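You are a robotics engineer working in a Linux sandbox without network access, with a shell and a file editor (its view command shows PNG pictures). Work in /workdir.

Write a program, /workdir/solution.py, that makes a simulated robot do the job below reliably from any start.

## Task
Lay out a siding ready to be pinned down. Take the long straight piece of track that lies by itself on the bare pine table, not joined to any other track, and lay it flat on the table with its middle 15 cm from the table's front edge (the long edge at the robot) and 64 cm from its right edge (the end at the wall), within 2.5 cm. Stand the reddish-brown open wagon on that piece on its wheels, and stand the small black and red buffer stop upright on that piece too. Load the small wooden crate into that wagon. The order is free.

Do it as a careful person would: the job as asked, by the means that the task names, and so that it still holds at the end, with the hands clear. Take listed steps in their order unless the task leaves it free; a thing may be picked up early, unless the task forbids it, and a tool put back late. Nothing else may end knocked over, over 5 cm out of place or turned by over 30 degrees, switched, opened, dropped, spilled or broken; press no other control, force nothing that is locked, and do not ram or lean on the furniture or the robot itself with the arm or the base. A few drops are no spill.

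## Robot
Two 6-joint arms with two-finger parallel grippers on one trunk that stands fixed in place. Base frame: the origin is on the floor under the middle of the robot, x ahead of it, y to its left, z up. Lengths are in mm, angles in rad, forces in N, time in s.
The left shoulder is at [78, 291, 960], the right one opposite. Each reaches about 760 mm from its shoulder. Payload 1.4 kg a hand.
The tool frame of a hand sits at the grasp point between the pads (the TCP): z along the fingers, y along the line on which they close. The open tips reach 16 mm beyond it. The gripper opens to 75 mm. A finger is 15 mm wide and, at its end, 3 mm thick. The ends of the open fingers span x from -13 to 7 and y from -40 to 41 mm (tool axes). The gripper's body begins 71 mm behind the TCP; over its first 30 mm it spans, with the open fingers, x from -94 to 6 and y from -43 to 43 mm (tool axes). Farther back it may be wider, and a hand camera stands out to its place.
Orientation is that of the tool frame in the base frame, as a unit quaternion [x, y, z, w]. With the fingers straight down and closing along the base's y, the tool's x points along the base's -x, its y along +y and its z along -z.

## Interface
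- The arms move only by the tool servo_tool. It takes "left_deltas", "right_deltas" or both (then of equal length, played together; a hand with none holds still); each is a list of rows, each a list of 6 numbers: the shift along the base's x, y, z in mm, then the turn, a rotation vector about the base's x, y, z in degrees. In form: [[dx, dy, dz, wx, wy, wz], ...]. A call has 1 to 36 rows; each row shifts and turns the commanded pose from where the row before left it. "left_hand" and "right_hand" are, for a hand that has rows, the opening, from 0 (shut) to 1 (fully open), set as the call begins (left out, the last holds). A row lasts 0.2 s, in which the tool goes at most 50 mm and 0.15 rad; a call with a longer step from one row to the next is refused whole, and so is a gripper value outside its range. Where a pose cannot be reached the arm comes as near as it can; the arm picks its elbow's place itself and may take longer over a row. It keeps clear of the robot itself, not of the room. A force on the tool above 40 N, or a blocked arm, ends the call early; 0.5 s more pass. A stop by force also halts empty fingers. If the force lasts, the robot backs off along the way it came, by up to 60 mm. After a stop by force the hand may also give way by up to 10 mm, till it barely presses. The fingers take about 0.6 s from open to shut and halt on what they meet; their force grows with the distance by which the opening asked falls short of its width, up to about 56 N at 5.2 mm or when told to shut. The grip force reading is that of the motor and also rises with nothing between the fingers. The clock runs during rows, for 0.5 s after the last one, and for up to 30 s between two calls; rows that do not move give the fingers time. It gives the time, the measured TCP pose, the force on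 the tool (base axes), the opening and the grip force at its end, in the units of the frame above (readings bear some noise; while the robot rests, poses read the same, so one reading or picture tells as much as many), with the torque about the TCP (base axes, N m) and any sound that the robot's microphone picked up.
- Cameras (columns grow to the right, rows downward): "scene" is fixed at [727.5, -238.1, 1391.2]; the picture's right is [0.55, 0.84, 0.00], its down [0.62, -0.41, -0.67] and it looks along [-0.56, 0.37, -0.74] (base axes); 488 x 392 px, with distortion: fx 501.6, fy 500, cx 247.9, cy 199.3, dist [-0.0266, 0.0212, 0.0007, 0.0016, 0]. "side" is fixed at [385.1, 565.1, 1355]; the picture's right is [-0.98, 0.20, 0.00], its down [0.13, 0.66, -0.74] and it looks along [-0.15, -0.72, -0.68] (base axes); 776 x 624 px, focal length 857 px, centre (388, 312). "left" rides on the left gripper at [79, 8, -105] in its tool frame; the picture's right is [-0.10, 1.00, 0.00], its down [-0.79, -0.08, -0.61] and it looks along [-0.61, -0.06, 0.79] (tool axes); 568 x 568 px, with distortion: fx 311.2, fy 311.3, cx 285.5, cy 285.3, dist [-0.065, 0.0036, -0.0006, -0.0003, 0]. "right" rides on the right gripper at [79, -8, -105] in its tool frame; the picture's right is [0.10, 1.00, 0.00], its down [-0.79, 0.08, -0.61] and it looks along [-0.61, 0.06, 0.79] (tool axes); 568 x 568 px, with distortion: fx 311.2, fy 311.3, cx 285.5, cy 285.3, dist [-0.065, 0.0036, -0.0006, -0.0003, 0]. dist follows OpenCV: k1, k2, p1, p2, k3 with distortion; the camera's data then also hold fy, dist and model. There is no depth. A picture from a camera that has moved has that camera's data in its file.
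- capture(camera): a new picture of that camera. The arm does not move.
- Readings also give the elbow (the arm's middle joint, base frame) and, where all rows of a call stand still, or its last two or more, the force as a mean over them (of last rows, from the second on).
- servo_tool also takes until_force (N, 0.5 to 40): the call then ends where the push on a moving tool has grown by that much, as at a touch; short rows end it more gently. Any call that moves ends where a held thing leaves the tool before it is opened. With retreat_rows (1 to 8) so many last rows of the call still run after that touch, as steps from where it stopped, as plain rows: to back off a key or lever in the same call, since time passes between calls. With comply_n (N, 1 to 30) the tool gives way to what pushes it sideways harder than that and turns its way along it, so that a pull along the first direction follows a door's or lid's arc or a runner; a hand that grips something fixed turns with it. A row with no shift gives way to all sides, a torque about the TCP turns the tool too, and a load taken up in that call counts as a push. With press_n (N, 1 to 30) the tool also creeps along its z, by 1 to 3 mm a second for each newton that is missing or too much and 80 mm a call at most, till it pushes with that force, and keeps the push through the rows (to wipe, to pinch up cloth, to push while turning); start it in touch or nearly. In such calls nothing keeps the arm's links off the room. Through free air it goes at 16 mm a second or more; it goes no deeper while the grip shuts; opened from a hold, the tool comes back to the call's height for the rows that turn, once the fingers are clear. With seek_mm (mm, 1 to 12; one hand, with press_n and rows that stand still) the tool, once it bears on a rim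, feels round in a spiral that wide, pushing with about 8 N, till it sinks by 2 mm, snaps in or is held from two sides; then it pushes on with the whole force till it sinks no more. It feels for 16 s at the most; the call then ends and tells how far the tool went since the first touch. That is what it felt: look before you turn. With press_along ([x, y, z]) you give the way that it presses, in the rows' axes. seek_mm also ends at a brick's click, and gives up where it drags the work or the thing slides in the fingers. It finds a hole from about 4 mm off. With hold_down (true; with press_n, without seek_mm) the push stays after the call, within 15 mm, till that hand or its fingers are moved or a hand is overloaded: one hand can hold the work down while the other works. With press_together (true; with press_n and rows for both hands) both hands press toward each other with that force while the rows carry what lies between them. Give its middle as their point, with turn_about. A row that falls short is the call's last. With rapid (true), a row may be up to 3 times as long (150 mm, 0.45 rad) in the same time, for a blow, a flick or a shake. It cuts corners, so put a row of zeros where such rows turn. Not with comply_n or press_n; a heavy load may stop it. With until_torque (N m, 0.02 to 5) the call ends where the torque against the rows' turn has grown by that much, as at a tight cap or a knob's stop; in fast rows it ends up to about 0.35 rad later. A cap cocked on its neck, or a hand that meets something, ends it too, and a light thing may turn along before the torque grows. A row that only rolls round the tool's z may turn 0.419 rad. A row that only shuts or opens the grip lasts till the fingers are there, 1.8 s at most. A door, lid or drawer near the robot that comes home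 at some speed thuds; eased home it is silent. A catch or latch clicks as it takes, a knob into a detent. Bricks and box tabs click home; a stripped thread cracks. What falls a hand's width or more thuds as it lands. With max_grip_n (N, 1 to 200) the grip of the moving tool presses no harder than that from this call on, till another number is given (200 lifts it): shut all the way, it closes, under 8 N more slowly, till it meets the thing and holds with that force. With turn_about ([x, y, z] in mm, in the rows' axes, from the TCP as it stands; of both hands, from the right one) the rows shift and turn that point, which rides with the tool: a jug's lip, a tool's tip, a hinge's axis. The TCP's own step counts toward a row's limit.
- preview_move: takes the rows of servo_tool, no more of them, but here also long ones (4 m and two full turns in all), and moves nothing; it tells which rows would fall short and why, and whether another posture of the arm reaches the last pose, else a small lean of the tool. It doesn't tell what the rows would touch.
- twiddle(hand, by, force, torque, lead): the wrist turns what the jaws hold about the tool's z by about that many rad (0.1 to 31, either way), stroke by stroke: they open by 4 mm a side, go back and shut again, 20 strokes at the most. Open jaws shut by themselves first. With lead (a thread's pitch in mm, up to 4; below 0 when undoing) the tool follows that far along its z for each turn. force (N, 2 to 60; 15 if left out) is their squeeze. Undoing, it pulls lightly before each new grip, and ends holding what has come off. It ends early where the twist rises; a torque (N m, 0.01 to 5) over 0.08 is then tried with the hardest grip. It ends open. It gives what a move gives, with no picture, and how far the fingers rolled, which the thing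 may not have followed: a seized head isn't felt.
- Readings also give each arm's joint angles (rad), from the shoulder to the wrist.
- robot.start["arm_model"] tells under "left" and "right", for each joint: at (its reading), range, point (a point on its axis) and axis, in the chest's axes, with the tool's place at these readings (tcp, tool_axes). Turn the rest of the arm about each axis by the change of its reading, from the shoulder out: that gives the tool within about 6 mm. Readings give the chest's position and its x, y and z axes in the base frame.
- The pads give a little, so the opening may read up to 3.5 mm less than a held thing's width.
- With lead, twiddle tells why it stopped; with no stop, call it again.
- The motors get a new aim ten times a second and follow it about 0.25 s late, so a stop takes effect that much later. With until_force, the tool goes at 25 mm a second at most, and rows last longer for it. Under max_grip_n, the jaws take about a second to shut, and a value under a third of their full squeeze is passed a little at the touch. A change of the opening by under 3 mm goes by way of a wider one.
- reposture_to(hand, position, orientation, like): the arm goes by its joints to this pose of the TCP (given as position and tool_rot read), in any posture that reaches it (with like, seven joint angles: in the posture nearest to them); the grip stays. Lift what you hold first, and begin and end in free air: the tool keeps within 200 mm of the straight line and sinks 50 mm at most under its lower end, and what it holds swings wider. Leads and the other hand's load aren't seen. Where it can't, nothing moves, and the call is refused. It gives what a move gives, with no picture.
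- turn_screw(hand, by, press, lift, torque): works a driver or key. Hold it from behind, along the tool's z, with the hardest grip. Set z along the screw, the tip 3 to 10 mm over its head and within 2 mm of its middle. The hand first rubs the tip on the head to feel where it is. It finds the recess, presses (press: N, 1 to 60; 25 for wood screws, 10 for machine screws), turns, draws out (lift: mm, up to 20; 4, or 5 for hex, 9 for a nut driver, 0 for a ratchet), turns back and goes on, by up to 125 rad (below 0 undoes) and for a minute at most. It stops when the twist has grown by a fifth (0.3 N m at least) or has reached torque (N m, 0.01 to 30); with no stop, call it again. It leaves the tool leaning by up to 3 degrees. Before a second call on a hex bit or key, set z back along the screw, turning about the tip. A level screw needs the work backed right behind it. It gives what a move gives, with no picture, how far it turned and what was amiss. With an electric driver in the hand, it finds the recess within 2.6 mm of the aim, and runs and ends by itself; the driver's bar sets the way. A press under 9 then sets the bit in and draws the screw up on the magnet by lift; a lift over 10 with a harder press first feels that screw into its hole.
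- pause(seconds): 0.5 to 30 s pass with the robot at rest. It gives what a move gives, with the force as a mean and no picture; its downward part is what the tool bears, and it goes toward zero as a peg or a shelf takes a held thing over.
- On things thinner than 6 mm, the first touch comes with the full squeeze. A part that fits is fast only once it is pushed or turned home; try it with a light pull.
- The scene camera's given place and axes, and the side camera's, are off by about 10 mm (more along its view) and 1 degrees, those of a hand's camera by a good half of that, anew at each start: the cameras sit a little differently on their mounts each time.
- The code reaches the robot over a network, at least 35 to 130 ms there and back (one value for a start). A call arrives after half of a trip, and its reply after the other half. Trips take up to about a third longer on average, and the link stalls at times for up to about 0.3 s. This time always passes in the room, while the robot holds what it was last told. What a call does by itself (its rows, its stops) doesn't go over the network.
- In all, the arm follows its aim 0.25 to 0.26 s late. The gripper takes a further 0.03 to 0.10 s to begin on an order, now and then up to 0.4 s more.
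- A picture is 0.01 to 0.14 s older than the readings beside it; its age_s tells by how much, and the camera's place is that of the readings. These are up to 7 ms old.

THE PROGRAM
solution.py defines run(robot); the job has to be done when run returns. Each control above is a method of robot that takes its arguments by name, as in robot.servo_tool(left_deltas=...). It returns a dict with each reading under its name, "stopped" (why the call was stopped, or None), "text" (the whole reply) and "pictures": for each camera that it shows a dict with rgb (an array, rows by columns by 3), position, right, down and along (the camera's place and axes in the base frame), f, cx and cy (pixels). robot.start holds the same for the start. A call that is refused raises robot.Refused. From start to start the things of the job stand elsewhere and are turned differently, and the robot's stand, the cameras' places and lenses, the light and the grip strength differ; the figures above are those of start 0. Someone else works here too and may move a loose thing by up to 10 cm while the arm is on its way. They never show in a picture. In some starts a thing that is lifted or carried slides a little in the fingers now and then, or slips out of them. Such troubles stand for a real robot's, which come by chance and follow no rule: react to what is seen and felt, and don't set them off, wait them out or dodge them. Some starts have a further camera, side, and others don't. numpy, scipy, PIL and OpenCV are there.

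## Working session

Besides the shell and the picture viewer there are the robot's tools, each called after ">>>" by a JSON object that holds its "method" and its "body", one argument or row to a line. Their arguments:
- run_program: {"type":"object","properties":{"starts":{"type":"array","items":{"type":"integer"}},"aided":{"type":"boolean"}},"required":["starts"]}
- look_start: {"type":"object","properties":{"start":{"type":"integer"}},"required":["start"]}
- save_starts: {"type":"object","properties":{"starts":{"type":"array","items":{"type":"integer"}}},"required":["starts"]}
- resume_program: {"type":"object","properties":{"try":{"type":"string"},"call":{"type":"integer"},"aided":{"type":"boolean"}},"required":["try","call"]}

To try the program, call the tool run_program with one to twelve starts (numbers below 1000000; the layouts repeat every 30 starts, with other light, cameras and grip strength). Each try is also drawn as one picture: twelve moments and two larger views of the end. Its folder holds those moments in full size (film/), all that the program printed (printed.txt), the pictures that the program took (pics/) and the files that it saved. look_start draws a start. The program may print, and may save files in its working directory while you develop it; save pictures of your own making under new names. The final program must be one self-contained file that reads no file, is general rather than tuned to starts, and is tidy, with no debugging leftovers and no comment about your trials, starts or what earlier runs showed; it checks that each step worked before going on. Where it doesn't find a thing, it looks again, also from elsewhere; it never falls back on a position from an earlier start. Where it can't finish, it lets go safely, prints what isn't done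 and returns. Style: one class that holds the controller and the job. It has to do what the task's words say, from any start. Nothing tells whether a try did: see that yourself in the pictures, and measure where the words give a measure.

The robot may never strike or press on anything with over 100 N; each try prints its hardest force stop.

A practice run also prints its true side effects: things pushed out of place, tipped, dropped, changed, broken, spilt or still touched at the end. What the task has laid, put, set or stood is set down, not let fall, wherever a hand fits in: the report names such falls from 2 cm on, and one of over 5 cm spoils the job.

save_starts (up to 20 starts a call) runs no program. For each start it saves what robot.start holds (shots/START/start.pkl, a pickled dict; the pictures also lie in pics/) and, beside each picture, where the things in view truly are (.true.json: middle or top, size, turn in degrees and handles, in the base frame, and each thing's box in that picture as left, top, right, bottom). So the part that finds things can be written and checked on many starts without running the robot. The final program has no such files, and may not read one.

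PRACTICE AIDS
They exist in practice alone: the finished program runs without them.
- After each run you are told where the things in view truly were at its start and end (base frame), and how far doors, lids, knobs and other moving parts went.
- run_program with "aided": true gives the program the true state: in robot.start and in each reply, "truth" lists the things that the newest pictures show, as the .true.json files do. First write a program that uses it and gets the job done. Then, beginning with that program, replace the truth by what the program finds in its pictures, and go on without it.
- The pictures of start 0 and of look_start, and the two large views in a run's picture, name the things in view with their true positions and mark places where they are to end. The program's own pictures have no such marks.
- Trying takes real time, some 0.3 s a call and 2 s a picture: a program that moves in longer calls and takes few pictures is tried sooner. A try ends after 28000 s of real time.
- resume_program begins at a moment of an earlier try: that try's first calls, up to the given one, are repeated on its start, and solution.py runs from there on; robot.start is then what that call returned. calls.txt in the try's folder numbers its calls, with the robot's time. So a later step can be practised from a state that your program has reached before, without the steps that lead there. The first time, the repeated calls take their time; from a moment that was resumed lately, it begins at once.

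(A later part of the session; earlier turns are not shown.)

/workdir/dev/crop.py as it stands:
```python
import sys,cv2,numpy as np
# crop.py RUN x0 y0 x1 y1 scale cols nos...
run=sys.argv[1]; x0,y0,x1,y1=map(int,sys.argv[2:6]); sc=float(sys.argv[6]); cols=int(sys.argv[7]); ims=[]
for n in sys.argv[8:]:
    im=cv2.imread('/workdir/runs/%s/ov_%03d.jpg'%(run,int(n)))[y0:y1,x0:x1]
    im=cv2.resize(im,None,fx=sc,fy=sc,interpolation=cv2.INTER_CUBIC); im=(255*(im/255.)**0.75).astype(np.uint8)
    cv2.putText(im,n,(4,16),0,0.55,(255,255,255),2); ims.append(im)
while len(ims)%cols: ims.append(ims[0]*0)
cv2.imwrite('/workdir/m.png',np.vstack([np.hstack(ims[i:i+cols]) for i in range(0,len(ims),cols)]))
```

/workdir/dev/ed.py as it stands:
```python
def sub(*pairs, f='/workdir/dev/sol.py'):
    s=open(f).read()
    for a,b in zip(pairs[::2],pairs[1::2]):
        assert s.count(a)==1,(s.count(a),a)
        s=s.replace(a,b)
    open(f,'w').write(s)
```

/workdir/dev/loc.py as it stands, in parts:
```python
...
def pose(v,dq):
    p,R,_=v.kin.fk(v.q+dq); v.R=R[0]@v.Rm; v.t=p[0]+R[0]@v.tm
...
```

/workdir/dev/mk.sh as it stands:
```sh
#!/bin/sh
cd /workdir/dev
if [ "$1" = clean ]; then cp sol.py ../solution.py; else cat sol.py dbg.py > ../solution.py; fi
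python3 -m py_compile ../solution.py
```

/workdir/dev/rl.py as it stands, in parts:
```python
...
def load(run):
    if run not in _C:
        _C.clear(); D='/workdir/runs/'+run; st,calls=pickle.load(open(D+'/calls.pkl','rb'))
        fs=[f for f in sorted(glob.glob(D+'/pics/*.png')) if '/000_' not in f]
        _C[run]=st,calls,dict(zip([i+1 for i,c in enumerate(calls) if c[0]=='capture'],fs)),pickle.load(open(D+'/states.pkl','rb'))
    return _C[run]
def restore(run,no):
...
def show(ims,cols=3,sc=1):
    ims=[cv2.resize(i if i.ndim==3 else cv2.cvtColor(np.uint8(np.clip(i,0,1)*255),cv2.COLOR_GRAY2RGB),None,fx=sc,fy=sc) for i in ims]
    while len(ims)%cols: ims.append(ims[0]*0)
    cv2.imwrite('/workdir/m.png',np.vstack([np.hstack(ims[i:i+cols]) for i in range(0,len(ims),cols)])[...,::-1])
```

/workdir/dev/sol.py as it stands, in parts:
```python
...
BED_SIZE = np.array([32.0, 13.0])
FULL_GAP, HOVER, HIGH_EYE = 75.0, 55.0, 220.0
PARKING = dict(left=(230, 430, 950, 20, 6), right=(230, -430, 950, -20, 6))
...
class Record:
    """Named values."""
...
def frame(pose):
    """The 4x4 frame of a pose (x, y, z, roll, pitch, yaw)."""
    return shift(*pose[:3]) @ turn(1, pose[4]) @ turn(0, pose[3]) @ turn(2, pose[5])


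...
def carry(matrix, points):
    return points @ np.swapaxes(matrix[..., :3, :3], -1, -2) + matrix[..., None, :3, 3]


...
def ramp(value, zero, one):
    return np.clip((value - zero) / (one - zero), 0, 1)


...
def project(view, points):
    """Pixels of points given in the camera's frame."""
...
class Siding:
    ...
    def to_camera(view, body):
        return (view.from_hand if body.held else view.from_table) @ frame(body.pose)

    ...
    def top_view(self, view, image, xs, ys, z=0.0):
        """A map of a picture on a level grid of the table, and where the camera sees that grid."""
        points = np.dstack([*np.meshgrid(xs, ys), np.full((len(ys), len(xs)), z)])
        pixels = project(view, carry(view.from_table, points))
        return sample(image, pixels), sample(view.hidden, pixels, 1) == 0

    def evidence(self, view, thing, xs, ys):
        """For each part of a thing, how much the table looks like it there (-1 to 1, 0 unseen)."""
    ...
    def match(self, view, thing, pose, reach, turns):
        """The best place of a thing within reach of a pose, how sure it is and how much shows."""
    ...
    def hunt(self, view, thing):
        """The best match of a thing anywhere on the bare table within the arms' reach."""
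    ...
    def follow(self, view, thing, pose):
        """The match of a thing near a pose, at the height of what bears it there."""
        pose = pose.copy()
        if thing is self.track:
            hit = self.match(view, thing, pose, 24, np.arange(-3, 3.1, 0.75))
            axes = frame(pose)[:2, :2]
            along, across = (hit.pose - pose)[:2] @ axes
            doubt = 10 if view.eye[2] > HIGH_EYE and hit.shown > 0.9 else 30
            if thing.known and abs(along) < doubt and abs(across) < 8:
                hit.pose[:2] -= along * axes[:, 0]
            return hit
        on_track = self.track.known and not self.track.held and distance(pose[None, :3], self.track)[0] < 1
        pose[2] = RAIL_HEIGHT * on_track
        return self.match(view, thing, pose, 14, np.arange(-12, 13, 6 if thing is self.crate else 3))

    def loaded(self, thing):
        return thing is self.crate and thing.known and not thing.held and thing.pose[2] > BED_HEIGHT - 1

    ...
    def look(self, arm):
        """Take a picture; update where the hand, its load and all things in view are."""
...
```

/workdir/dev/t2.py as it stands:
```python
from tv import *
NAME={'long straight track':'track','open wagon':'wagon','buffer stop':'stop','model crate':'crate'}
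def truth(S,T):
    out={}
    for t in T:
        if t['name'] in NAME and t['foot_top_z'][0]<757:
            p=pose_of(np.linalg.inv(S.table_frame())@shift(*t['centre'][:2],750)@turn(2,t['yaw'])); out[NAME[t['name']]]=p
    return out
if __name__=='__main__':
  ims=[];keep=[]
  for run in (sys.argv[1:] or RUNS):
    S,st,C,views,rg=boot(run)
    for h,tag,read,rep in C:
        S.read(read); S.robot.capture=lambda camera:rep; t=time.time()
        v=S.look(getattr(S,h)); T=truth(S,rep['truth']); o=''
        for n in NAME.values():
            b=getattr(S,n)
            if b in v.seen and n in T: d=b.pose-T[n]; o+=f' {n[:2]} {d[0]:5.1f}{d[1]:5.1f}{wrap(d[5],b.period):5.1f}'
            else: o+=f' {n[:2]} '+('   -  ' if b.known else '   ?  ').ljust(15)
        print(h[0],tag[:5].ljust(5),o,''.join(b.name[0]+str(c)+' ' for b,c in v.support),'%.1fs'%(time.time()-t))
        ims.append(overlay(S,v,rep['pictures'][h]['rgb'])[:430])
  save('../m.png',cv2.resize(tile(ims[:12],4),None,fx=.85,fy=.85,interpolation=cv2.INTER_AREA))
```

```bash
cd /workdir/dev && cat > p.py <<'EOF'
from ed import sub
sub('''            hit = self.match(view, thing, pose, 24, np.arange(-3, 3.1, 0.75))
            axes = frame(pose)[:2, :2]
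            along, across = (hit.pose - pose)[:2] @ axes
            doubt = 10 if view.eye[2] > HIGH_EYE and hit.shown > 0.9 else 30
            if thing.known and abs(along) < doubt and abs(across) < 8:
                hit.pose[:2] -= along * axes[:, 0]
            return hit
''','''            return self.follow_track(view, pose)
''',
'''    def loaded(self, thing):''','''    def follow_track(self, view, pose):
        """The match of the track near a pose. A lengthwise shift counts only if most of it shows."""
        hit = self.match(view, self.track, pose, 24, np.arange(-3, 3.1, 0.75))
        axes = frame(pose)[:2, :2]
        if view.eye[2] > MIDDLE_EYE:
            slid = self.match(view, self.track, hit.pose, 110, [0])
            doubt = 10 if view.eye[2] > HIGH_EYE else 25
            if slid.shown > 0.85 and abs((slid.pose - pose)[:2] @ axes[:, 0]) > doubt:
                return slid
        along, across = (hit.pose - pose)[:2] @ axes
        if self.track.known and abs(across) < 8:
            hit.pose[:2] -= along * axes[:, 0]
        return hit

    def loaded(self, thing):''',
"FULL_GAP, HOVER, HIGH_EYE = 75.0, 55.0, 220.0","FULL_GAP, HOVER, MIDDLE_EYE, HIGH_EYE = 75.0, 55.0, 165.0, 220.0")
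EOF
python3 p.py; ./mk.sh; python3 - <<'EOF'
from rl import *
for run,nos in (('017_start13',(68,95,97,99,117,147)),('016_start9',(62,125,168)),('017_start15',(53,))):
    for no in nos:
        S,arm=restore(run,no); o=S.track.pose[0]; v=S.look(arm); print(run,no,round(o),S.track.pose)
EOF
```

```text
017_start13 68 272 [334.94  63.01   0.     0.     0.    -0.17]
017_start13 95 306 [387.41 149.72   0.     0.     0.     0.04]
017_start13 97 330 [387.43 149.6    0.     0.     0.    -0.  ]
017_start13 99 354 [389.21 150.22   0.     0.     0.     0.03]
017_start13 117 356 [388.98 151.51   0.     0.     0.     0.4 ]
017_start13 147 306 [305.69 150.55   0.     0.     0.     0.15]
016_start9 62 320 [242.92 102.72   0.     0.     0.    -0.07]
016_start9 125 351 [350.65 147.49   0.     0.     0.     0.24]
016_start9 168 329 [329.1  147.05   0.     0.     0.     0.13]
017_start15 53 321 [381.72 118.18   0.     0.     0.    -0.14]
```

>>> {"method": "run_program", "body": {
  "starts": [15,20,22,23,24,25,26,27,28,29],
  "aided": true
}}

```text
start 15: the program ran to its end; ended at 285 s after 175 calls; force stops 0; side effects: none; picture: runs/018_start15/film.png
truly, at the start (base frame, mm): long straight track middle [375.0, -78.0, 752.0], turned -45.0 degrees; open wagon middle [418.0, 50.0, 766.0], turned 70.0 degrees; buffer stop middle [287.0, 211.0, 759.0], turned 37.0 degrees; model crate middle [588.0, -35.0, 758.0], turned -24.0 degrees; brown wagon bed top [418.0, 50.0, 767.0], turned 70.0 degrees; curved track middle [486.0, 235.0, 762.0], turned -22.0 degrees; long straight track middle [221.0, 433.0, 762.0], turned -45.0 degrees
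truly, at the end (base frame, mm): long straight track middle [456.0, -43.0, 752.0], turned -45.0 degrees; open wagon middle [428.0, -14.0, 771.0], turned 135.0 degrees; buffer stop middle [360.0, 51.0, 763.0], turned -47.0 degrees; model crate middle [429.0, -14.0, 782.0], turned -134.0 degrees; brown wagon bed top [428.0, -14.0, 772.0], turned 135.0 degrees; long straight track middle [221.0, 433.0, 762.0], turned -45.0 degrees; model locomotive middle [146.0, 507.0, 791.0], turned -45.0 degrees; thin-nosed pliers middle [273.0, 623.0, 765.0], turned 17.0 degrees; pliers handle middle [272.0, 641.0, 765.0], turned to 11.0 degrees (shut 11.0, open 0.0); curved track middle [486.0, 235.0, 762.0], turned -22.0 degrees; curved track middle [22.0, 701.0, 762.0], turned -67.0 degrees; pin packet middle [490.0, 687.0, 765.0]; pin hammer middle [712.0, 366.0, 768.0], turned -21.0 degrees
truly, parts that move: pliers handle turns from 11 (shut) to 0 (open) degrees: 11 at the start, 11 to 11 on the way, 11 at the end; speed knob turns from 0 (shut) to 270 (open) degrees: 0 at the start, 0 to 0 on the way, 0 at the end; direction switch turns from -22 (shut) to 22 (open) degrees: -22 at the start, -22 to -22 on the way, -22 at the end; rear wheels turns from 0 (shut) to 360 (open) degrees: -8.8 at the start, -8.8 to -8.8 on the way, -8.8 at the end; front wheels turns from 0 (shut) to 360 (open) degrees: -0 at the start, -0 to -0 on the way, -0 at the end
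The siding is laid out.
calls 175 pics 53 clock 284.8 cpu 35

start 20: the program ran to its end; ended at 254 s after 148 calls; force stops 0; side effects: none; picture: runs/018_start20/film.png
truly, at the start (base frame, mm): long straight track middle [339.0, -42.0, 752.0], turned -45.0 degrees; open wagon middle [390.0, 86.0, 766.0], turned 69.0 degrees; buffer stop middle [217.0, 131.0, 759.0], turned 104.0 degrees; model crate middle [472.0, -58.0, 758.0], turned -26.0 degrees; brown wagon bed top [390.0, 86.0, 767.0], turned 69.0 degrees; curved track middle [451.0, 270.0, 762.0], turned -22.0 degrees; pin hammer middle [677.0, 402.0, 768.0], turned -21.0 degrees; long straight track middle [185.0, 468.0, 762.0], turned -45.0 degrees; track tester middle [718.0, -39.0, 758.0], turned -31.0 degrees; speed knob middle [747.0, -218.0, 804.0], turned to 0.0 degrees (shut 0.0, open 270.0); power track middle [778.0, 259.0, 764.0], turned 22.0 degrees; train controller middle [764.0, -226.0, 773.0], turned -45.0 degrees
truly, at the end (base frame, mm): long straight track middle [419.0, -6.0, 752.0], turned -45.0 degrees; open wagon middle [387.0, 25.0, 771.0], turned 135.0 degrees; buffer stop middle [217.0, 131.0, 759.0], turned 104.0 degrees; model crate middle [510.0, 1.0, 758.0], turned -45.0 degrees; brown wagon bed top [387.0, 25.0, 772.0], turned 135.0 degrees; long straight track middle [185.0, 468.0, 762.0], turned -45.0 degrees; curved track middle [451.0, 270.0, 762.0], turned -22.0 degrees
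truly, parts that move: speed knob turns from 0 (shut) to 270 (open) degrees: 0 at the start, 0 to 0 on the way, 0 at the end; direction switch turns from -22 (shut) to 22 (open) degrees: -22 at the start, -22 to -22 on the way, -22 at the end; rear wheels turns from 0 (shut) to 360 (open) degrees: -1.6 at the start, -1.6 to -1.6 on the way, -1.6 at the end; front wheels turns from 0 (shut) to 360 (open) degrees: 6.5 at the start, 6.5 to 6.5 on the way, 6.5 at the end
Trouble: there is no way to take the buffer stop
Trouble: there is no way to take the buffer stop
Trouble: there is no way to take the buffer stop
Trouble: there is no way to take the buffer stop
Trouble: there is no way to take the buffer stop
Trouble: there is no way to take the buffer stop
Trouble: there is no way to take the buffer stop
Trouble: there is no way to take the buffer stop
Trouble: there is no way to take the buffer stop
Not done: the buffer stop is not in its place, the crate is not in its place
calls 148 pics 41 clock 254.2 cpu 32

start 22: the program ran to its end; ended at 271 s after 186 calls; force stops 0; side effects: none; picture: runs/018_start22/film.png
truly, at the start (base frame, mm): long straight track middle [339.0, 28.0, 752.0], turned -45.0 degrees; open wagon middle [445.0, 100.0, 766.0], turned -75.0 degrees; buffer stop middle [342.0, 100.0, 759.0], turned 92.0 degrees; model crate middle [522.0, 66.0, 758.0], turned -20.0 degrees; brown wagon bed top [445.0, 100.0, 767.0], turned -75.0 degrees; curved track middle [451.0, 341.0, 762.0], turned -22.0 degrees; track tester middle [718.0, 32.0, 758.0], turned -31.0 degrees; speed knob middle [747.0, -147.0, 804.0], turned to 0.0 degrees (shut 0.0, open 270.0)
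truly, at the end (base frame, mm): long straight track middle [418.0, 61.0, 752.0], turned -45.0 degrees; open wagon middle [418.0, 61.0, 771.0], turned -45.0 degrees; buffer stop middle [326.0, 158.0, 763.0], turned 136.0 degrees; model crate middle [419.0, 59.0, 782.0], turned -46.0 degrees; brown wagon bed top [418.0, 61.0, 772.0], turned -45.0 degrees; long straight track middle [185.0, 539.0, 762.0], turned -45.0 degrees; model locomotive middle [111.0, 613.0, 791.0], turned -45.0 degrees; curved track middle [451.0, 341.0, 762.0], turned -22.0 degrees; pin hammer middle [677.0, 472.0, 768.0], turned -21.0 degrees
truly, parts that move: speed knob turns from 0 (shut) to 270 (open) degrees: 0 at the start, 0 to 0 on the way, 0 at the end; direction switch turns from -22 (shut) to 22 (open) degrees: -22 at the start, -22 to -22 on the way, -22 at the end; rear wheels turns from 0 (shut) to 360 (open) degrees: -12.9 at the start, -12.9 to -12.9 on the way, -12.9 at the end; front wheels turns from 0 (shut) to 360 (open) degrees: -6.4 at the start, -6.4 to -6.4 on the way, -6.4 at the end
The siding is laid out.
calls 186 pics 62 clock 270.6 cpu 36

start 23: the program ran to its end; ended at 526 s after 230 calls; force stops 0; side effects: none; picture: runs/018_start23/film.png
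truly, at the start (base frame, mm): long straight track middle [375.0, -78.0, 752.0], turned -45.0 degrees; open wagon middle [402.0, 88.0, 766.0], turned 29.0 degrees; buffer stop middle [351.0, 190.0, 759.0], turned -60.0 degrees; model crate middle [534.0, -100.0, 758.0], turned 85.0 degrees; brown wagon bed top [402.0, 88.0, 767.0], turned 29.0 degrees; curved track middle [486.0, 235.0, 762.0], turned -22.0 degrees; long straight track middle [221.0, 433.0, 762.0], turned -45.0 degrees
truly, at the end (base frame, mm): long straight track middle [462.0, -49.0, 752.0], turned -45.0 degrees; open wagon middle [404.0, 9.0, 771.0], turned -45.0 degrees; buffer stop middle [351.0, 190.0, 759.0], turned -60.0 degrees; model crate middle [485.0, 27.0, 758.0], turned 133.0 degrees; brown wagon bed top [404.0, 9.0, 772.0], turned -45.0 degrees; long straight track middle [221.0, 433.0, 762.0], turned -45.0 degrees; model locomotive middle [146.0, 507.0, 791.0], turned -45.0 degrees; thin-nosed pliers middle [273.0, 623.0, 765.0], turned 17.0 degrees; pliers handle middle [272.0, 641.0, 765.0], turned to 11.0 degrees (shut 11.0, open 0.0); curved track middle [486.0, 235.0, 762.0], turned -22.0 degrees; curved track middle [22.0, 701.0, 762.0], turned -67.0 degrees; pin packet middle [490.0, 687.0, 765.0]
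truly, parts that move: pliers handle turns from 11 (shut) to 0 (open) degrees: 11 at the start, 11 to 11 on the way, 11 at the end; speed knob turns from 0 (shut) to 270 (open) degrees: 0 at the start, 0 to 0 on the way, 0 at the end; direction switch turns from -22 (shut) to 22 (open) degrees: -22 at the start, -22 to -22 on the way, -22 at the end; front wheels turns from 0 (shut) to 360 (open) degrees: 4.1 at the start, -3.7 to 4.1 on the way, -3.7 at the end; rear wheels turns from 0 (shut) to 360 (open) degrees: -14.7 at the start, -28.1 to -14.7 on the way, -28.1 at the end
Trouble: the buffer stop is not where it was
Trouble: the buffer stop is not where it was
Trouble: the buffer stop is not where it was
Trouble: the buffer stop is not where it was
Trouble: the buffer stop is not where it was
Trouble: the buffer stop is not where it was
Trouble: the buffer stop is not where it was
Trouble: the buffer stop is not where it was
Trouble: the buffer stop is not where it was
Not done: the buffer stop is not in its place, the crate is not in its place
calls 230 pics 76 clock 525.6 cpu 51

start 24: the program ran to its end; ended at 318 s after 196 calls; force stops 0; side effects: none; picture: runs/018_start24/film.png
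truly, at the start (base frame, mm): long straight track middle [375.0, -78.0, 752.0], turned -45.0 degrees; open wagon middle [458.0, -74.0, 766.0], turned -142.0 degrees; buffer stop middle [405.0, 13.0, 759.0], turned 2.0 degrees; model crate middle [446.0, -21.0, 758.0], turned 150.0 degrees; brown wagon bed top [458.0, -74.0, 767.0], turned -142.0 degrees; curved track middle [486.0, 235.0, 762.0], turned -22.0 degrees; long straight track middle [221.0, 433.0, 762.0], turned -45.0 degrees
truly, at the end (base frame, mm): long straight track middle [455.0, -42.0, 752.0], turned -45.0 degrees; open wagon middle [424.0, -11.0, 771.0], turned 135.0 degrees; buffer stop middle [359.0, 53.0, 762.0], turned -45.0 degrees; model crate middle [427.0, -11.0, 782.0], turned 136.0 degrees; brown wagon bed top [424.0, -11.0, 772.0], turned 135.0 degrees; long straight track middle [221.0, 433.0, 762.0], turned -45.0 degrees; model locomotive middle [146.0, 507.0, 791.0], turned -45.0 degrees; curved track middle [486.0, 235.0, 762.0], turned -22.0 degrees; curved track middle [22.0, 701.0, 762.0], turned -67.0 degrees
truly, parts that move: speed knob turns from 0 (shut) to 270 (open) degrees: 0 at the start, 0 to 0 on the way, 0 at the end; direction switch turns from -22 (shut) to 22 (open) degrees: -22 at the start, -22 to -22 on the way, -22 at the end; front wheels turns from 0 (shut) to 360 (open) degrees: 0 at the start, -3.1 to 0.6 on the way, 0.6 at the end; rear wheels turns from 0 (shut) to 360 (open) degrees: 0 at the start, -2.9 to 0.1 on the way, -2.9 at the end; pliers handle turns from 11 (shut) to 0 (open) degrees: 11 at the start, 11 to 11 on the way, 11 at the end
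The siding is laid out.
calls 196 pics 61 clock 318.4 cpu 43

start 25: the program ran to its end; ended at 334 s after 204 calls; force stops 0; side effects: none; picture: runs/018_start25/film.png
truly, at the start (base frame, mm): long straight track middle [339.0, -42.0, 752.0], turned -45.0 degrees; open wagon middle [464.0, -38.0, 766.0], turned -150.0 degrees; buffer stop middle [270.0, 168.0, 759.0], turned 110.0 degrees; model crate middle [396.0, -8.0, 758.0], turned -121.0 degrees; brown wagon bed top [464.0, -38.0, 767.0], turned -150.0 degrees; curved track middle [451.0, 270.0, 762.0], turned -22.0 degrees; pin hammer middle [677.0, 402.0, 768.0], turned -21.0 degrees; long straight track middle [185.0, 468.0, 762.0], turned -45.0 degrees; track tester middle [718.0, -39.0, 758.0], turned -31.0 degrees
truly, at the end (base frame, mm): long straight track middle [419.0, -9.0, 752.0], turned -45.0 degrees; open wagon middle [423.0, -12.0, 771.0], turned 134.0 degrees; buffer stop middle [325.0, 90.0, 763.0], turned 133.0 degrees; model crate middle [425.0, -14.0, 782.0], turned -136.0 degrees; brown wagon bed top [423.0, -12.0, 772.0], turned 134.0 degrees; long straight track middle [185.0, 468.0, 762.0], turned -45.0 degrees; model locomotive middle [111.0, 542.0, 791.0], turned -45.0 degrees; thin-nosed pliers middle [238.0, 659.0, 765.0], turned 17.0 degrees; pliers handle middle [237.0, 677.0, 765.0], turned to 11.0 degrees (shut 11.0, open 0.0); curved track middle [451.0, 270.0, 762.0], turned -22.0 degrees; pin hammer middle [677.0, 402.0, 768.0], turned -21.0 degrees; curved track middle [-14.0, 736.0, 762.0], turned -67.0 degrees
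truly, parts that move: pliers handle turns from 11 (shut) to 0 (open) degrees: 11 at the start, 11 to 11 on the way, 11 at the end; speed knob turns from 0 (shut) to 270 (open) degrees: 0 at the start, 0 to 0 on the way, 0 at the end; direction switch turns from -22 (shut) to 22 (open) degrees: -22 at the start, -22 to -22 on the way, -22 at the end; front wheels turns from 0 (shut) to 360 (open) degrees: 0 at the start, -17.2 to 0 on the way, -17.2 at the end; rear wheels turns from 0 (shut) to 360 (open) degrees: 0 at the start, -18.8 to 0 on the way, -18.8 at the end
The siding is laid out.
calls 204 pics 64 clock 334.1 cpu 46

start 26: the program ran to its end; ended at 355 s after 213 calls; force stops 0; side effects: none; picture: runs/018_start26/film.png
truly, at the start (base frame, mm): long straight track middle [339.0, -42.0, 752.0], turned -45.0 degrees; open wagon middle [470.0, -18.0, 766.0], turned -147.0 degrees; buffer stop middle [441.0, 29.0, 759.0], turned -41.0 degrees; model crate middle [397.0, -13.0, 758.0], turned -139.0 degrees; brown wagon bed top [470.0, -18.0, 767.0], turned -147.0 degrees; curved track middle [451.0, 270.0, 762.0], turned -22.0 degrees; speed knob middle [747.0, -218.0, 804.0], turned to 0.0 degrees (shut 0.0, open 270.0); long straight track middle [185.0, 468.0, 762.0], turned -45.0 degrees; track tester middle [718.0, -39.0, 758.0], turned -31.0 degrees
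truly, at the end (base frame, mm): long straight track middle [417.0, -6.0, 752.0], turned -45.0 degrees; open wagon middle [477.0, -66.0, 771.0], turned 135.0 degrees; buffer stop middle [326.0, 86.0, 762.0], turned 135.0 degrees; model crate middle [481.0, -66.0, 782.0], turned 135.0 degrees; brown wagon bed top [477.0, -66.0, 772.0], turned 135.0 degrees; long straight track middle [185.0, 468.0, 762.0], turned -45.0 degrees; model locomotive middle [111.0, 542.0, 791.0], turned -45.0 degrees; curved track middle [451.0, 270.0, 762.0], turned -22.0 degrees
truly, parts that move: speed knob turns from 0 (shut) to 270 (open) degrees: 0 at the start, 0 to 0 on the way, 0 at the end; direction switch turns from -22 (shut) to 22 (open) degrees: -22 at the start, -22 to -22 on the way, -22 at the end; rear wheels turns from 0 (shut) to 360 (open) degrees: 0 at the start, -21.9 to 0 on the way, -21.9 at the end; front wheels turns from 0 (shut) to 360 (open) degrees: 0 at the start, -29.9 to 0 on the way, -29.9 at the end; pliers handle turns from 11 (shut) to 0 (open) degrees: 11 at the start, 11 to 11 on the way, 11 at the end
The siding is laid out.
calls 213 pics 64 clock 354.8 cpu 47

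start 27: the program ran to its end; ended at 304 s after 194 calls; force stops 0; side effects: none; picture: runs/018_start27/film.png
truly, at the start (base frame, mm): long straight track middle [304.0, -7.0, 752.0], turned -45.0 degrees; open wagon middle [416.0, 66.0, 766.0], turned -179.0 degrees; buffer stop middle [327.0, 54.0, 759.0], turned -135.0 degrees; model crate middle [389.0, -25.0, 758.0], turned 65.0 degrees; brown wagon bed top [416.0, 66.0, 767.0], turned -179.0 degrees; curved track middle [415.0, 305.0, 762.0], turned -22.0 degrees; pin hammer middle [642.0, 437.0, 768.0], turned -21.0 degrees; long straight track middle [150.0, 503.0, 762.0], turned -45.0 degrees; track tester middle [682.0, -4.0, 758.0], turned -31.0 degrees; speed knob middle [712.0, -183.0, 804.0], turned to 0.0 degrees (shut 0.0, open 270.0); power track middle [742.0, 294.0, 764.0], turned 22.0 degrees; train controller middle [728.0, -191.0, 773.0], turned -45.0 degrees
truly, at the end (base frame, mm): long straight track middle [382.0, 26.0, 752.0], turned -45.0 degrees; open wagon middle [385.0, 22.0, 771.0], turned 135.0 degrees; buffer stop middle [286.0, 123.0, 763.0], turned 133.0 degrees; model crate middle [385.0, 22.0, 782.0], turned 45.0 degrees; brown wagon bed top [385.0, 22.0, 772.0], turned 135.0 degrees; long straight track middle [150.0, 503.0, 762.0], turned -45.0 degrees; curved track middle [415.0, 305.0, 762.0], turned -22.0 degrees
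truly, parts that move: speed knob turns from 0 (shut) to 270 (open) degrees: 0 at the start, 0 to 0 on the way, 0 at the end; direction switch turns from -22 (shut) to 22 (open) degrees: -22 at the start, -22 to -22 on the way, -22 at the end; front wheels turns from 0 (shut) to 360 (open) degrees: 4.9 at the start, 4.9 to 4.9 on the way, 4.9 at the end; rear wheels turns from 0 (shut) to 360 (open) degrees: 3.3 at the start, 3.3 to 3.3 on the way, 3.3 at the end
The siding is laid out.
calls 194 pics 63 clock 304.1 cpu 43

start 28: the program ran to its end; ended at 286 s after 175 calls; force stops 0; side effects: none; picture: runs/018_start28/film.png
truly, at the start (base frame, mm): long straight track middle [375.0, -78.0, 752.0], turned -45.0 degrees; open wagon middle [374.0, 30.0, 766.0], turned -7.0 degrees; buffer stop middle [433.0, 95.0, 759.0], turned -50.0 degrees; model crate middle [468.0, -37.0, 758.0], turned -116.0 degrees; brown wagon bed top [374.0, 30.0, 767.0], turned -7.0 degrees; curved track middle [486.0, 235.0, 762.0], turned -22.0 degrees; long straight track middle [221.0, 433.0, 762.0], turned -45.0 degrees; pin hammer middle [712.0, 366.0, 768.0], turned -21.0 degrees; model locomotive middle [146.0, 507.0, 791.0], turned -45.0 degrees
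truly, at the end (base frame, mm): long straight track middle [454.0, -44.0, 752.0], turned -45.0 degrees; open wagon middle [420.0, -12.0, 771.0], turned -45.0 degrees; buffer stop middle [356.0, 52.0, 763.0], turned -46.0 degrees; model crate middle [422.0, -12.0, 782.0], turned -136.0 degrees; brown wagon bed top [420.0, -12.0, 772.0], turned -45.0 degrees; long straight track middle [221.0, 433.0, 762.0], turned -45.0 degrees; model locomotive middle [146.0, 507.0, 791.0], turned -45.0 degrees; curved track middle [486.0, 235.0, 762.0], turned -22.0 degrees; curved track middle [22.0, 701.0, 762.0], turned -67.0 degrees; pin packet middle [490.0, 687.0, 765.0]
truly, parts that move: speed knob turns from 0 (shut) to 270 (open) degrees: 0 at the start, 0 to 0 on the way, 0 at the end; direction switch turns from -22 (shut) to 22 (open) degrees: -22 at the start, -22 to -22 on the way, -22 at the end; pliers handle turns from 11 (shut) to 0 (open) degrees: 11 at the start, 11 to 11 on the way, 11 at the end; front wheels turns from 0 (shut) to 360 (open) degrees: -16 at the start, -16 to -13.2 on the way, -13.2 at the end; rear wheels turns from 0 (shut) to 360 (open) degrees: -45.8 at the start, -45.8 to -45.8 on the way, -45.8 at the end
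The siding is laid out.
calls 175 pics 60 clock 285.5 cpu 43

start 29: the program ran to its end; ended at 300 s after 178 calls; force stops 0; side effects: none; picture: runs/018_start29/film.png
truly, at the start (base frame, mm): long straight track middle [375.0, -7.0, 752.0], turned -45.0 degrees; open wagon middle [387.0, 57.0, 766.0], turned -69.0 degrees; buffer stop middle [335.0, 239.0, 759.0], turned -129.0 degrees; model crate middle [479.0, -26.0, 758.0], turned -153.0 degrees; brown wagon bed top [387.0, 57.0, 767.0], turned -69.0 degrees; curved track middle [486.0, 306.0, 762.0], turned -22.0 degrees; long straight track middle [220.0, 504.0, 762.0], turned -45.0 degrees
truly, at the end (base frame, mm): long straight track middle [454.0, 28.0, 752.0], turned -45.0 degrees; open wagon middle [423.0, 60.0, 771.0], turned -45.0 degrees; buffer stop middle [360.0, 125.0, 763.0], turned 134.0 degrees; model crate middle [421.0, 60.0, 782.0], turned -135.0 degrees; brown wagon bed top [423.0, 60.0, 772.0], turned -45.0 degrees; long straight track middle [220.0, 504.0, 762.0], turned -45.0 degrees; model locomotive middle [146.0, 578.0, 791.0], turned -45.0 degrees; thin-nosed pliers middle [273.0, 694.0, 765.0], turned 17.0 degrees; curved track middle [486.0, 306.0, 762.0], turned -22.0 degrees; pliers handle middle [272.0, 712.0, 765.0], turned to 11.0 degrees (shut 11.0, open 0.0)
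truly, parts that move: pliers handle turns from 11 (shut) to 0 (open) degrees: 11 at the start, 11 to 11 on the way, 11 at the end; speed knob turns from 0 (shut) to 270 (open) degrees: 0 at the start, 0 to 0 on the way, 0 at the end; direction switch turns from -22 (shut) to 22 (open) degrees: -22 at the start, -22 to -22 on the way, -22 at the end; front wheels turns from 0 (shut) to 360 (open) degrees: -14.2 at the start, -14.2 to -4.6 on the way, -4.6 at the end; rear wheels turns from 0 (shut) to 360 (open) degrees: -50.9 at the start, -50.9 to -50.9 on the way, -50.9 at the end
The siding is laid out.
calls 178 pics 58 clock 299.6 cpu 39
```

```bash
cd /workdir/runs && grep -v settle 018_start23/log.txt | cut -c1-200 | grep -B3 -A4 'TROUBLE' | head -18; cd ../dev; N=$(grep TROUBLE ../runs/018_start23/log.txt | head -2 | awk '{print $1}'); python3 crop.py 018_start23 0 0 568 460 1 2 $N; cat t6.py | head -50
```

```text
129   223s DONE wagon placed True rel -75.1 -0.2 5.2 0.0 0.0 0.3 goal 354.3 150.0 T wagon rel -82.0 0.0 21.0 yaw 0 tilt 0
129   223s TRANSFER buffer stop 
131   229s   look l tip 89.3 243.3 56.5  tr(353.5 151.8 0.1) wa(284.1 150.9 -0.1) cr(328.5 220.9 82.2) f81p87b81b26r14t19w39c14 T trk(361 292) 
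131   229s TROUBLE the buffer stop is not where it was
133   233s look_over ['buffer stop']
135   237s   look l tip 226.6 130.8 163.6  tr(353.5 151.6 0.1) wa(280.0 150.6 0.3) cr(324.9 221.6 82.0) f123p32b94b27t98w66c16 T trk(361 292) 
138   248s   look r tip 393.0 130.2 162.9  tr(353.5 151.8 0.1) wa(281.3 150.6 0.3) cr(324.0 222.2 89.5) f93p28b92b54t126w35c29 T trk(361 292) 
140   253s   look r tip 82.9 131.8 158.1  tr(353.5 152.4 0.3) wa(269.9 151.8 1.3) bu(103.4 242.0 344.5) cr(313.7 221.7 101.8) f46p83b107t39w38b42c6 T trk(361 292) 
140   253s TRANSFER buffer stop 
143   266s   look l tip 88.8 246.6 51.8  wa(283.7 151.2 0.1) cr(326.8 221.7 88.0) f78p85b88b22r14w38c9 T trk(361 292) 
143   266s TROUBLE the buffer stop is not where it was
145   269s look_over ['buffer stop']
147   274s   look l tip 226.1 130.4 162.6  tr(353.5 151.7 0.1) wa(280.4 150.6 0.5) cr(325.4 221.8 88.2) f125p36b94b27t96w65c15 T trk(361 292) 
150   285s   look r tip 394.7 125.7 163.8  tr(353.5 151.8 0.1) wa(281.4 150.4 0.9) cr(324.2 222.2 90.0) f96p29b90b53t128w31c30 T trk(361 292) 
152   289s   look r tip 83.2 132.7 157.3  tr(353.5 152.6 0.3) wa(270.2 151.3 0.5) bu(103.6 242.2 344.7) cr(313.4 221.6 102.4) f48p83b107t41w42b42c8 T trk(361 292) 
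152   289s TRANSFER buffer stop 
155   302s   look l tip 87.6 247.0 53.0  wa(283.5 151.1 0.1) cr(328.3 222.2 89.1) f79p87b87b23r14w38c11 T trk(361 292) 
155   302s TROUBLE the buffer stop is not where it was
# offline planner test on the true layouts
from t2 import *
import json
for s in (map(int,sys.argv[1:]) if sys.argv[1:] else range(30)):
    st=pickle.load(open(f'../shots/{s}/start.pkl','rb')); S=Siding(Record(start=st))
    import glob
    TT=[t for f in glob.glob(f'../shots/{s}/pics/*.true.json') for t in json.load(open(f))['things']]
    tr=[t for t in TT if t['name'][:4]=='long' and t['centre'][2]<755][0]['centre']
    S.table[:]=-45,(tr[0]+tr[1])*.70711-70; T=truth(S,TT)
    if len(T)<4: print(s,'missing'); continue
    for n in T: getattr(S,n).pose[:]=T[n]; getattr(S,n).known=True
    S.goal=np.array([T['track'][0]+30,150]); S.board.pose[:3]=S.goal[0]+156,273,10
    S.look_over=lambda w:None; out=[]; t=time.time()
    def transfer(thing,aside=False):
        p=S.choose(thing,aside)
        if p is None: out.append('FAIL '+thing.name); raise Trouble
        lean=np.degrees(np.arccos(p.hold[2,2])); thing.pose[:]=pose_of(S.target(p.place)); thing.placed=S.stands(thing)
        out.append(f"{thing.name[:2]}{'' if thing.placed else '>'}:{p.arm.name[0]} c{p.cost:.0f} l{lean:.0f} g{p.gap-thing.grips[0][3]:.0f}")
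        S.left.parked=p.arm is not S.left; S.right.parked=not S.left.parked
    S.transfer=transfer
    try:
        for k in range(12):
            S.step()
            if S.done: break
    except Trouble: pass
    print(s,' | '.join(out),'%.0fs'%(time.time()-t))
```

View /workdir/m.png

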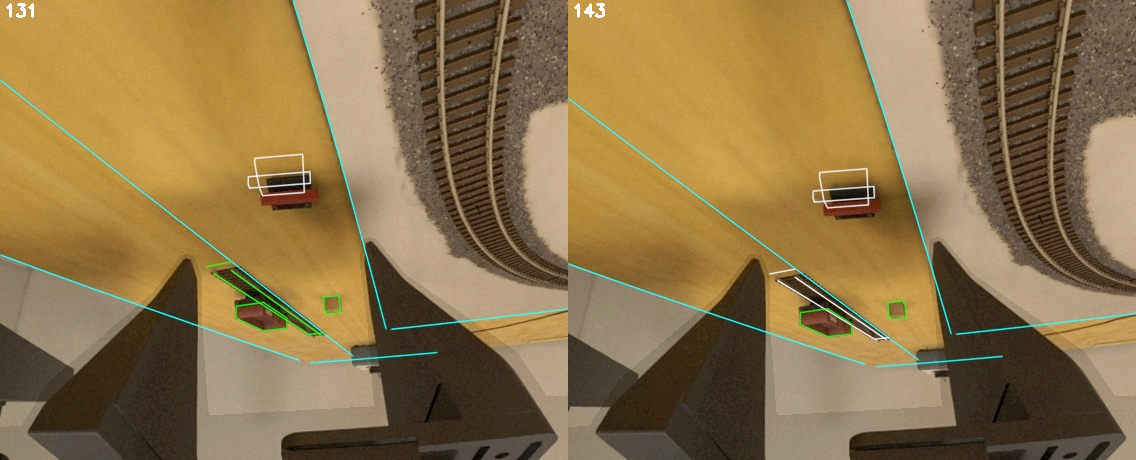

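```bash
cd /workdir/dev && cat > g.py <<'EOF'
from rl import *
S,arm=restore('018_start23',131); p0=S.stop.pose.copy(); v=S.look(arm); print(v.eye,p0)
f=S.follow
def ff(view,thing,pose):
    h=f(view,thing,pose); print('  follow',pose,'->',h); return h
Record.__repr__=lambda s:' '.join('%s=%s'%(k,np.round(x,2)) for k,x in s.__dict__.items())
S.follow=ff
S.follow(v,S.stop,p0); print('hunt',S.hunt(v,S.stop)); print(S.match(v,S.stop,p0,30,np.arange(-12,13,3)))
xs,ys=np.arange(60,200,.5),np.arange(190,300,.5)
m,val=S.evidence(v,S.stop,xs,ys)
show([S.top_view(v,S.rgb,xs,ys)[0],m[0]/2+.5,m[1]/2+.5],3,1.5)
EOF
python3 g.py
```

```text
[-25.3  286.22 112.97] [100.48 241.99   0.     0.     0.   344.76]
  follow [100.48 241.99   0.     0.     0.   344.76] -> pose=[113.43 241.07   0.     0.     0.   338.76] sure=0.33 shown=1.0
  follow [289.4  136.21   0.     0.     0.   345.  ] -> pose=[277.09 142.36   5.2    0.     0.   348.  ] sure=0.27 shown=1.0
  follow [363.38 157.47   0.     0.     0.    75.  ] -> pose=[351.07 161.87   5.2    0.     0.    66.  ] sure=0.01 shown=1.0
  follow [342.11 162.1    0.     0.     0.    90.  ] -> pose=[340.35 164.73   5.2    0.     0.    78.  ] sure=-0.02 shown=1.0
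  follow [114.62 242.55   0.     0.     0.   345.  ] -> pose=[115.54 242.55   0.     0.     0.   345.  ] sure=0.39 shown=1.0
hunt pose=[115.54 242.55   0.     0.     0.   345.  ] sure=0.39 shown=1.0
pose=[116.2  241.99   0.     0.     0.   344.76] sure=0.38 shown=1.0
```

View /workdir/m.png

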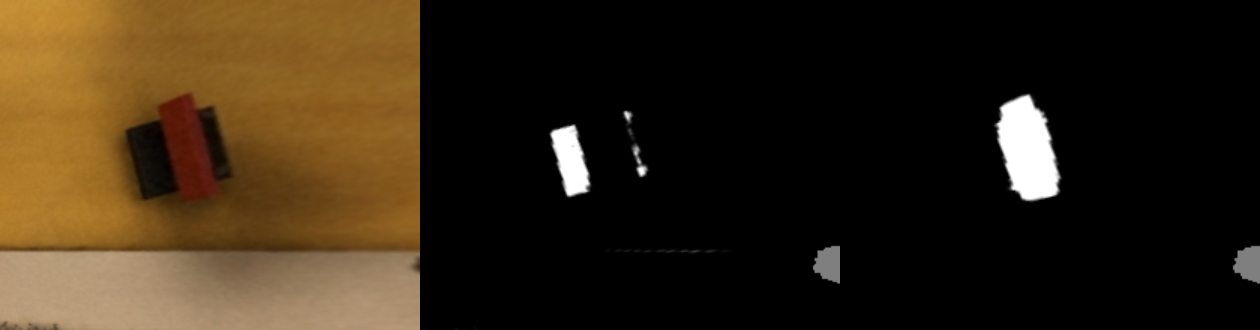

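```bash
cd /workdir/dev && cat > g.py <<'EOF'
from rl import *
ims=[]
for run,no in (('018_start23',131),('016_start0',128),('017_start13',97),('018_start24',0),('018_start26',0),('018_start29',0)):
    st,calls,fs,ST=load(run)
    if not no: no=[int(l.split()[0]) for l in open('../runs/'+run+'/log.txt') if 'grasp buffer' in l][-1]
    S,arm=restore(run,no); v=S.look(arm)
    c=project(v,carry(S.to_camera(v,S.stop),np.array([[0,0,8.]])))[0].astype(int)
    w=np.s_[c[1]-50:c[1]+50,c[0]-50:c[0]+50]
    lev=-v.edges['dark']
    print(run,no,S.follow(v,S.stop,S.stop.pose).sure,np.percentile(lev[w],[1,3,6,10,20]))
    ims+=[S.rgb[w],lev[w],v.classes['dark'][w],ramp(lev[w],0.34,0.24),v.classes['red'][w]]
show(ims,10,1.3)
EOF
python3 g.py
```

```text
018_start23 131 0.33134787470610305 [0.1  0.14 0.2  0.43 0.54]
016_start0 128 0.6858506773434763 [0.15 0.16 0.18 0.23 0.48]
017_start13 97 0.721266532955144 [0.14 0.19 0.23 0.49 0.88]
018_start24 147 0.7347851163441332 [0.17 0.2  0.21 0.25 0.81]
018_start26 136 0.6136989462273615 [0.14 0.18 0.2  0.24 0.37]
018_start29 122 0.6608459729106486 [0.05 0.06 0.08 0.11 0.31]
```

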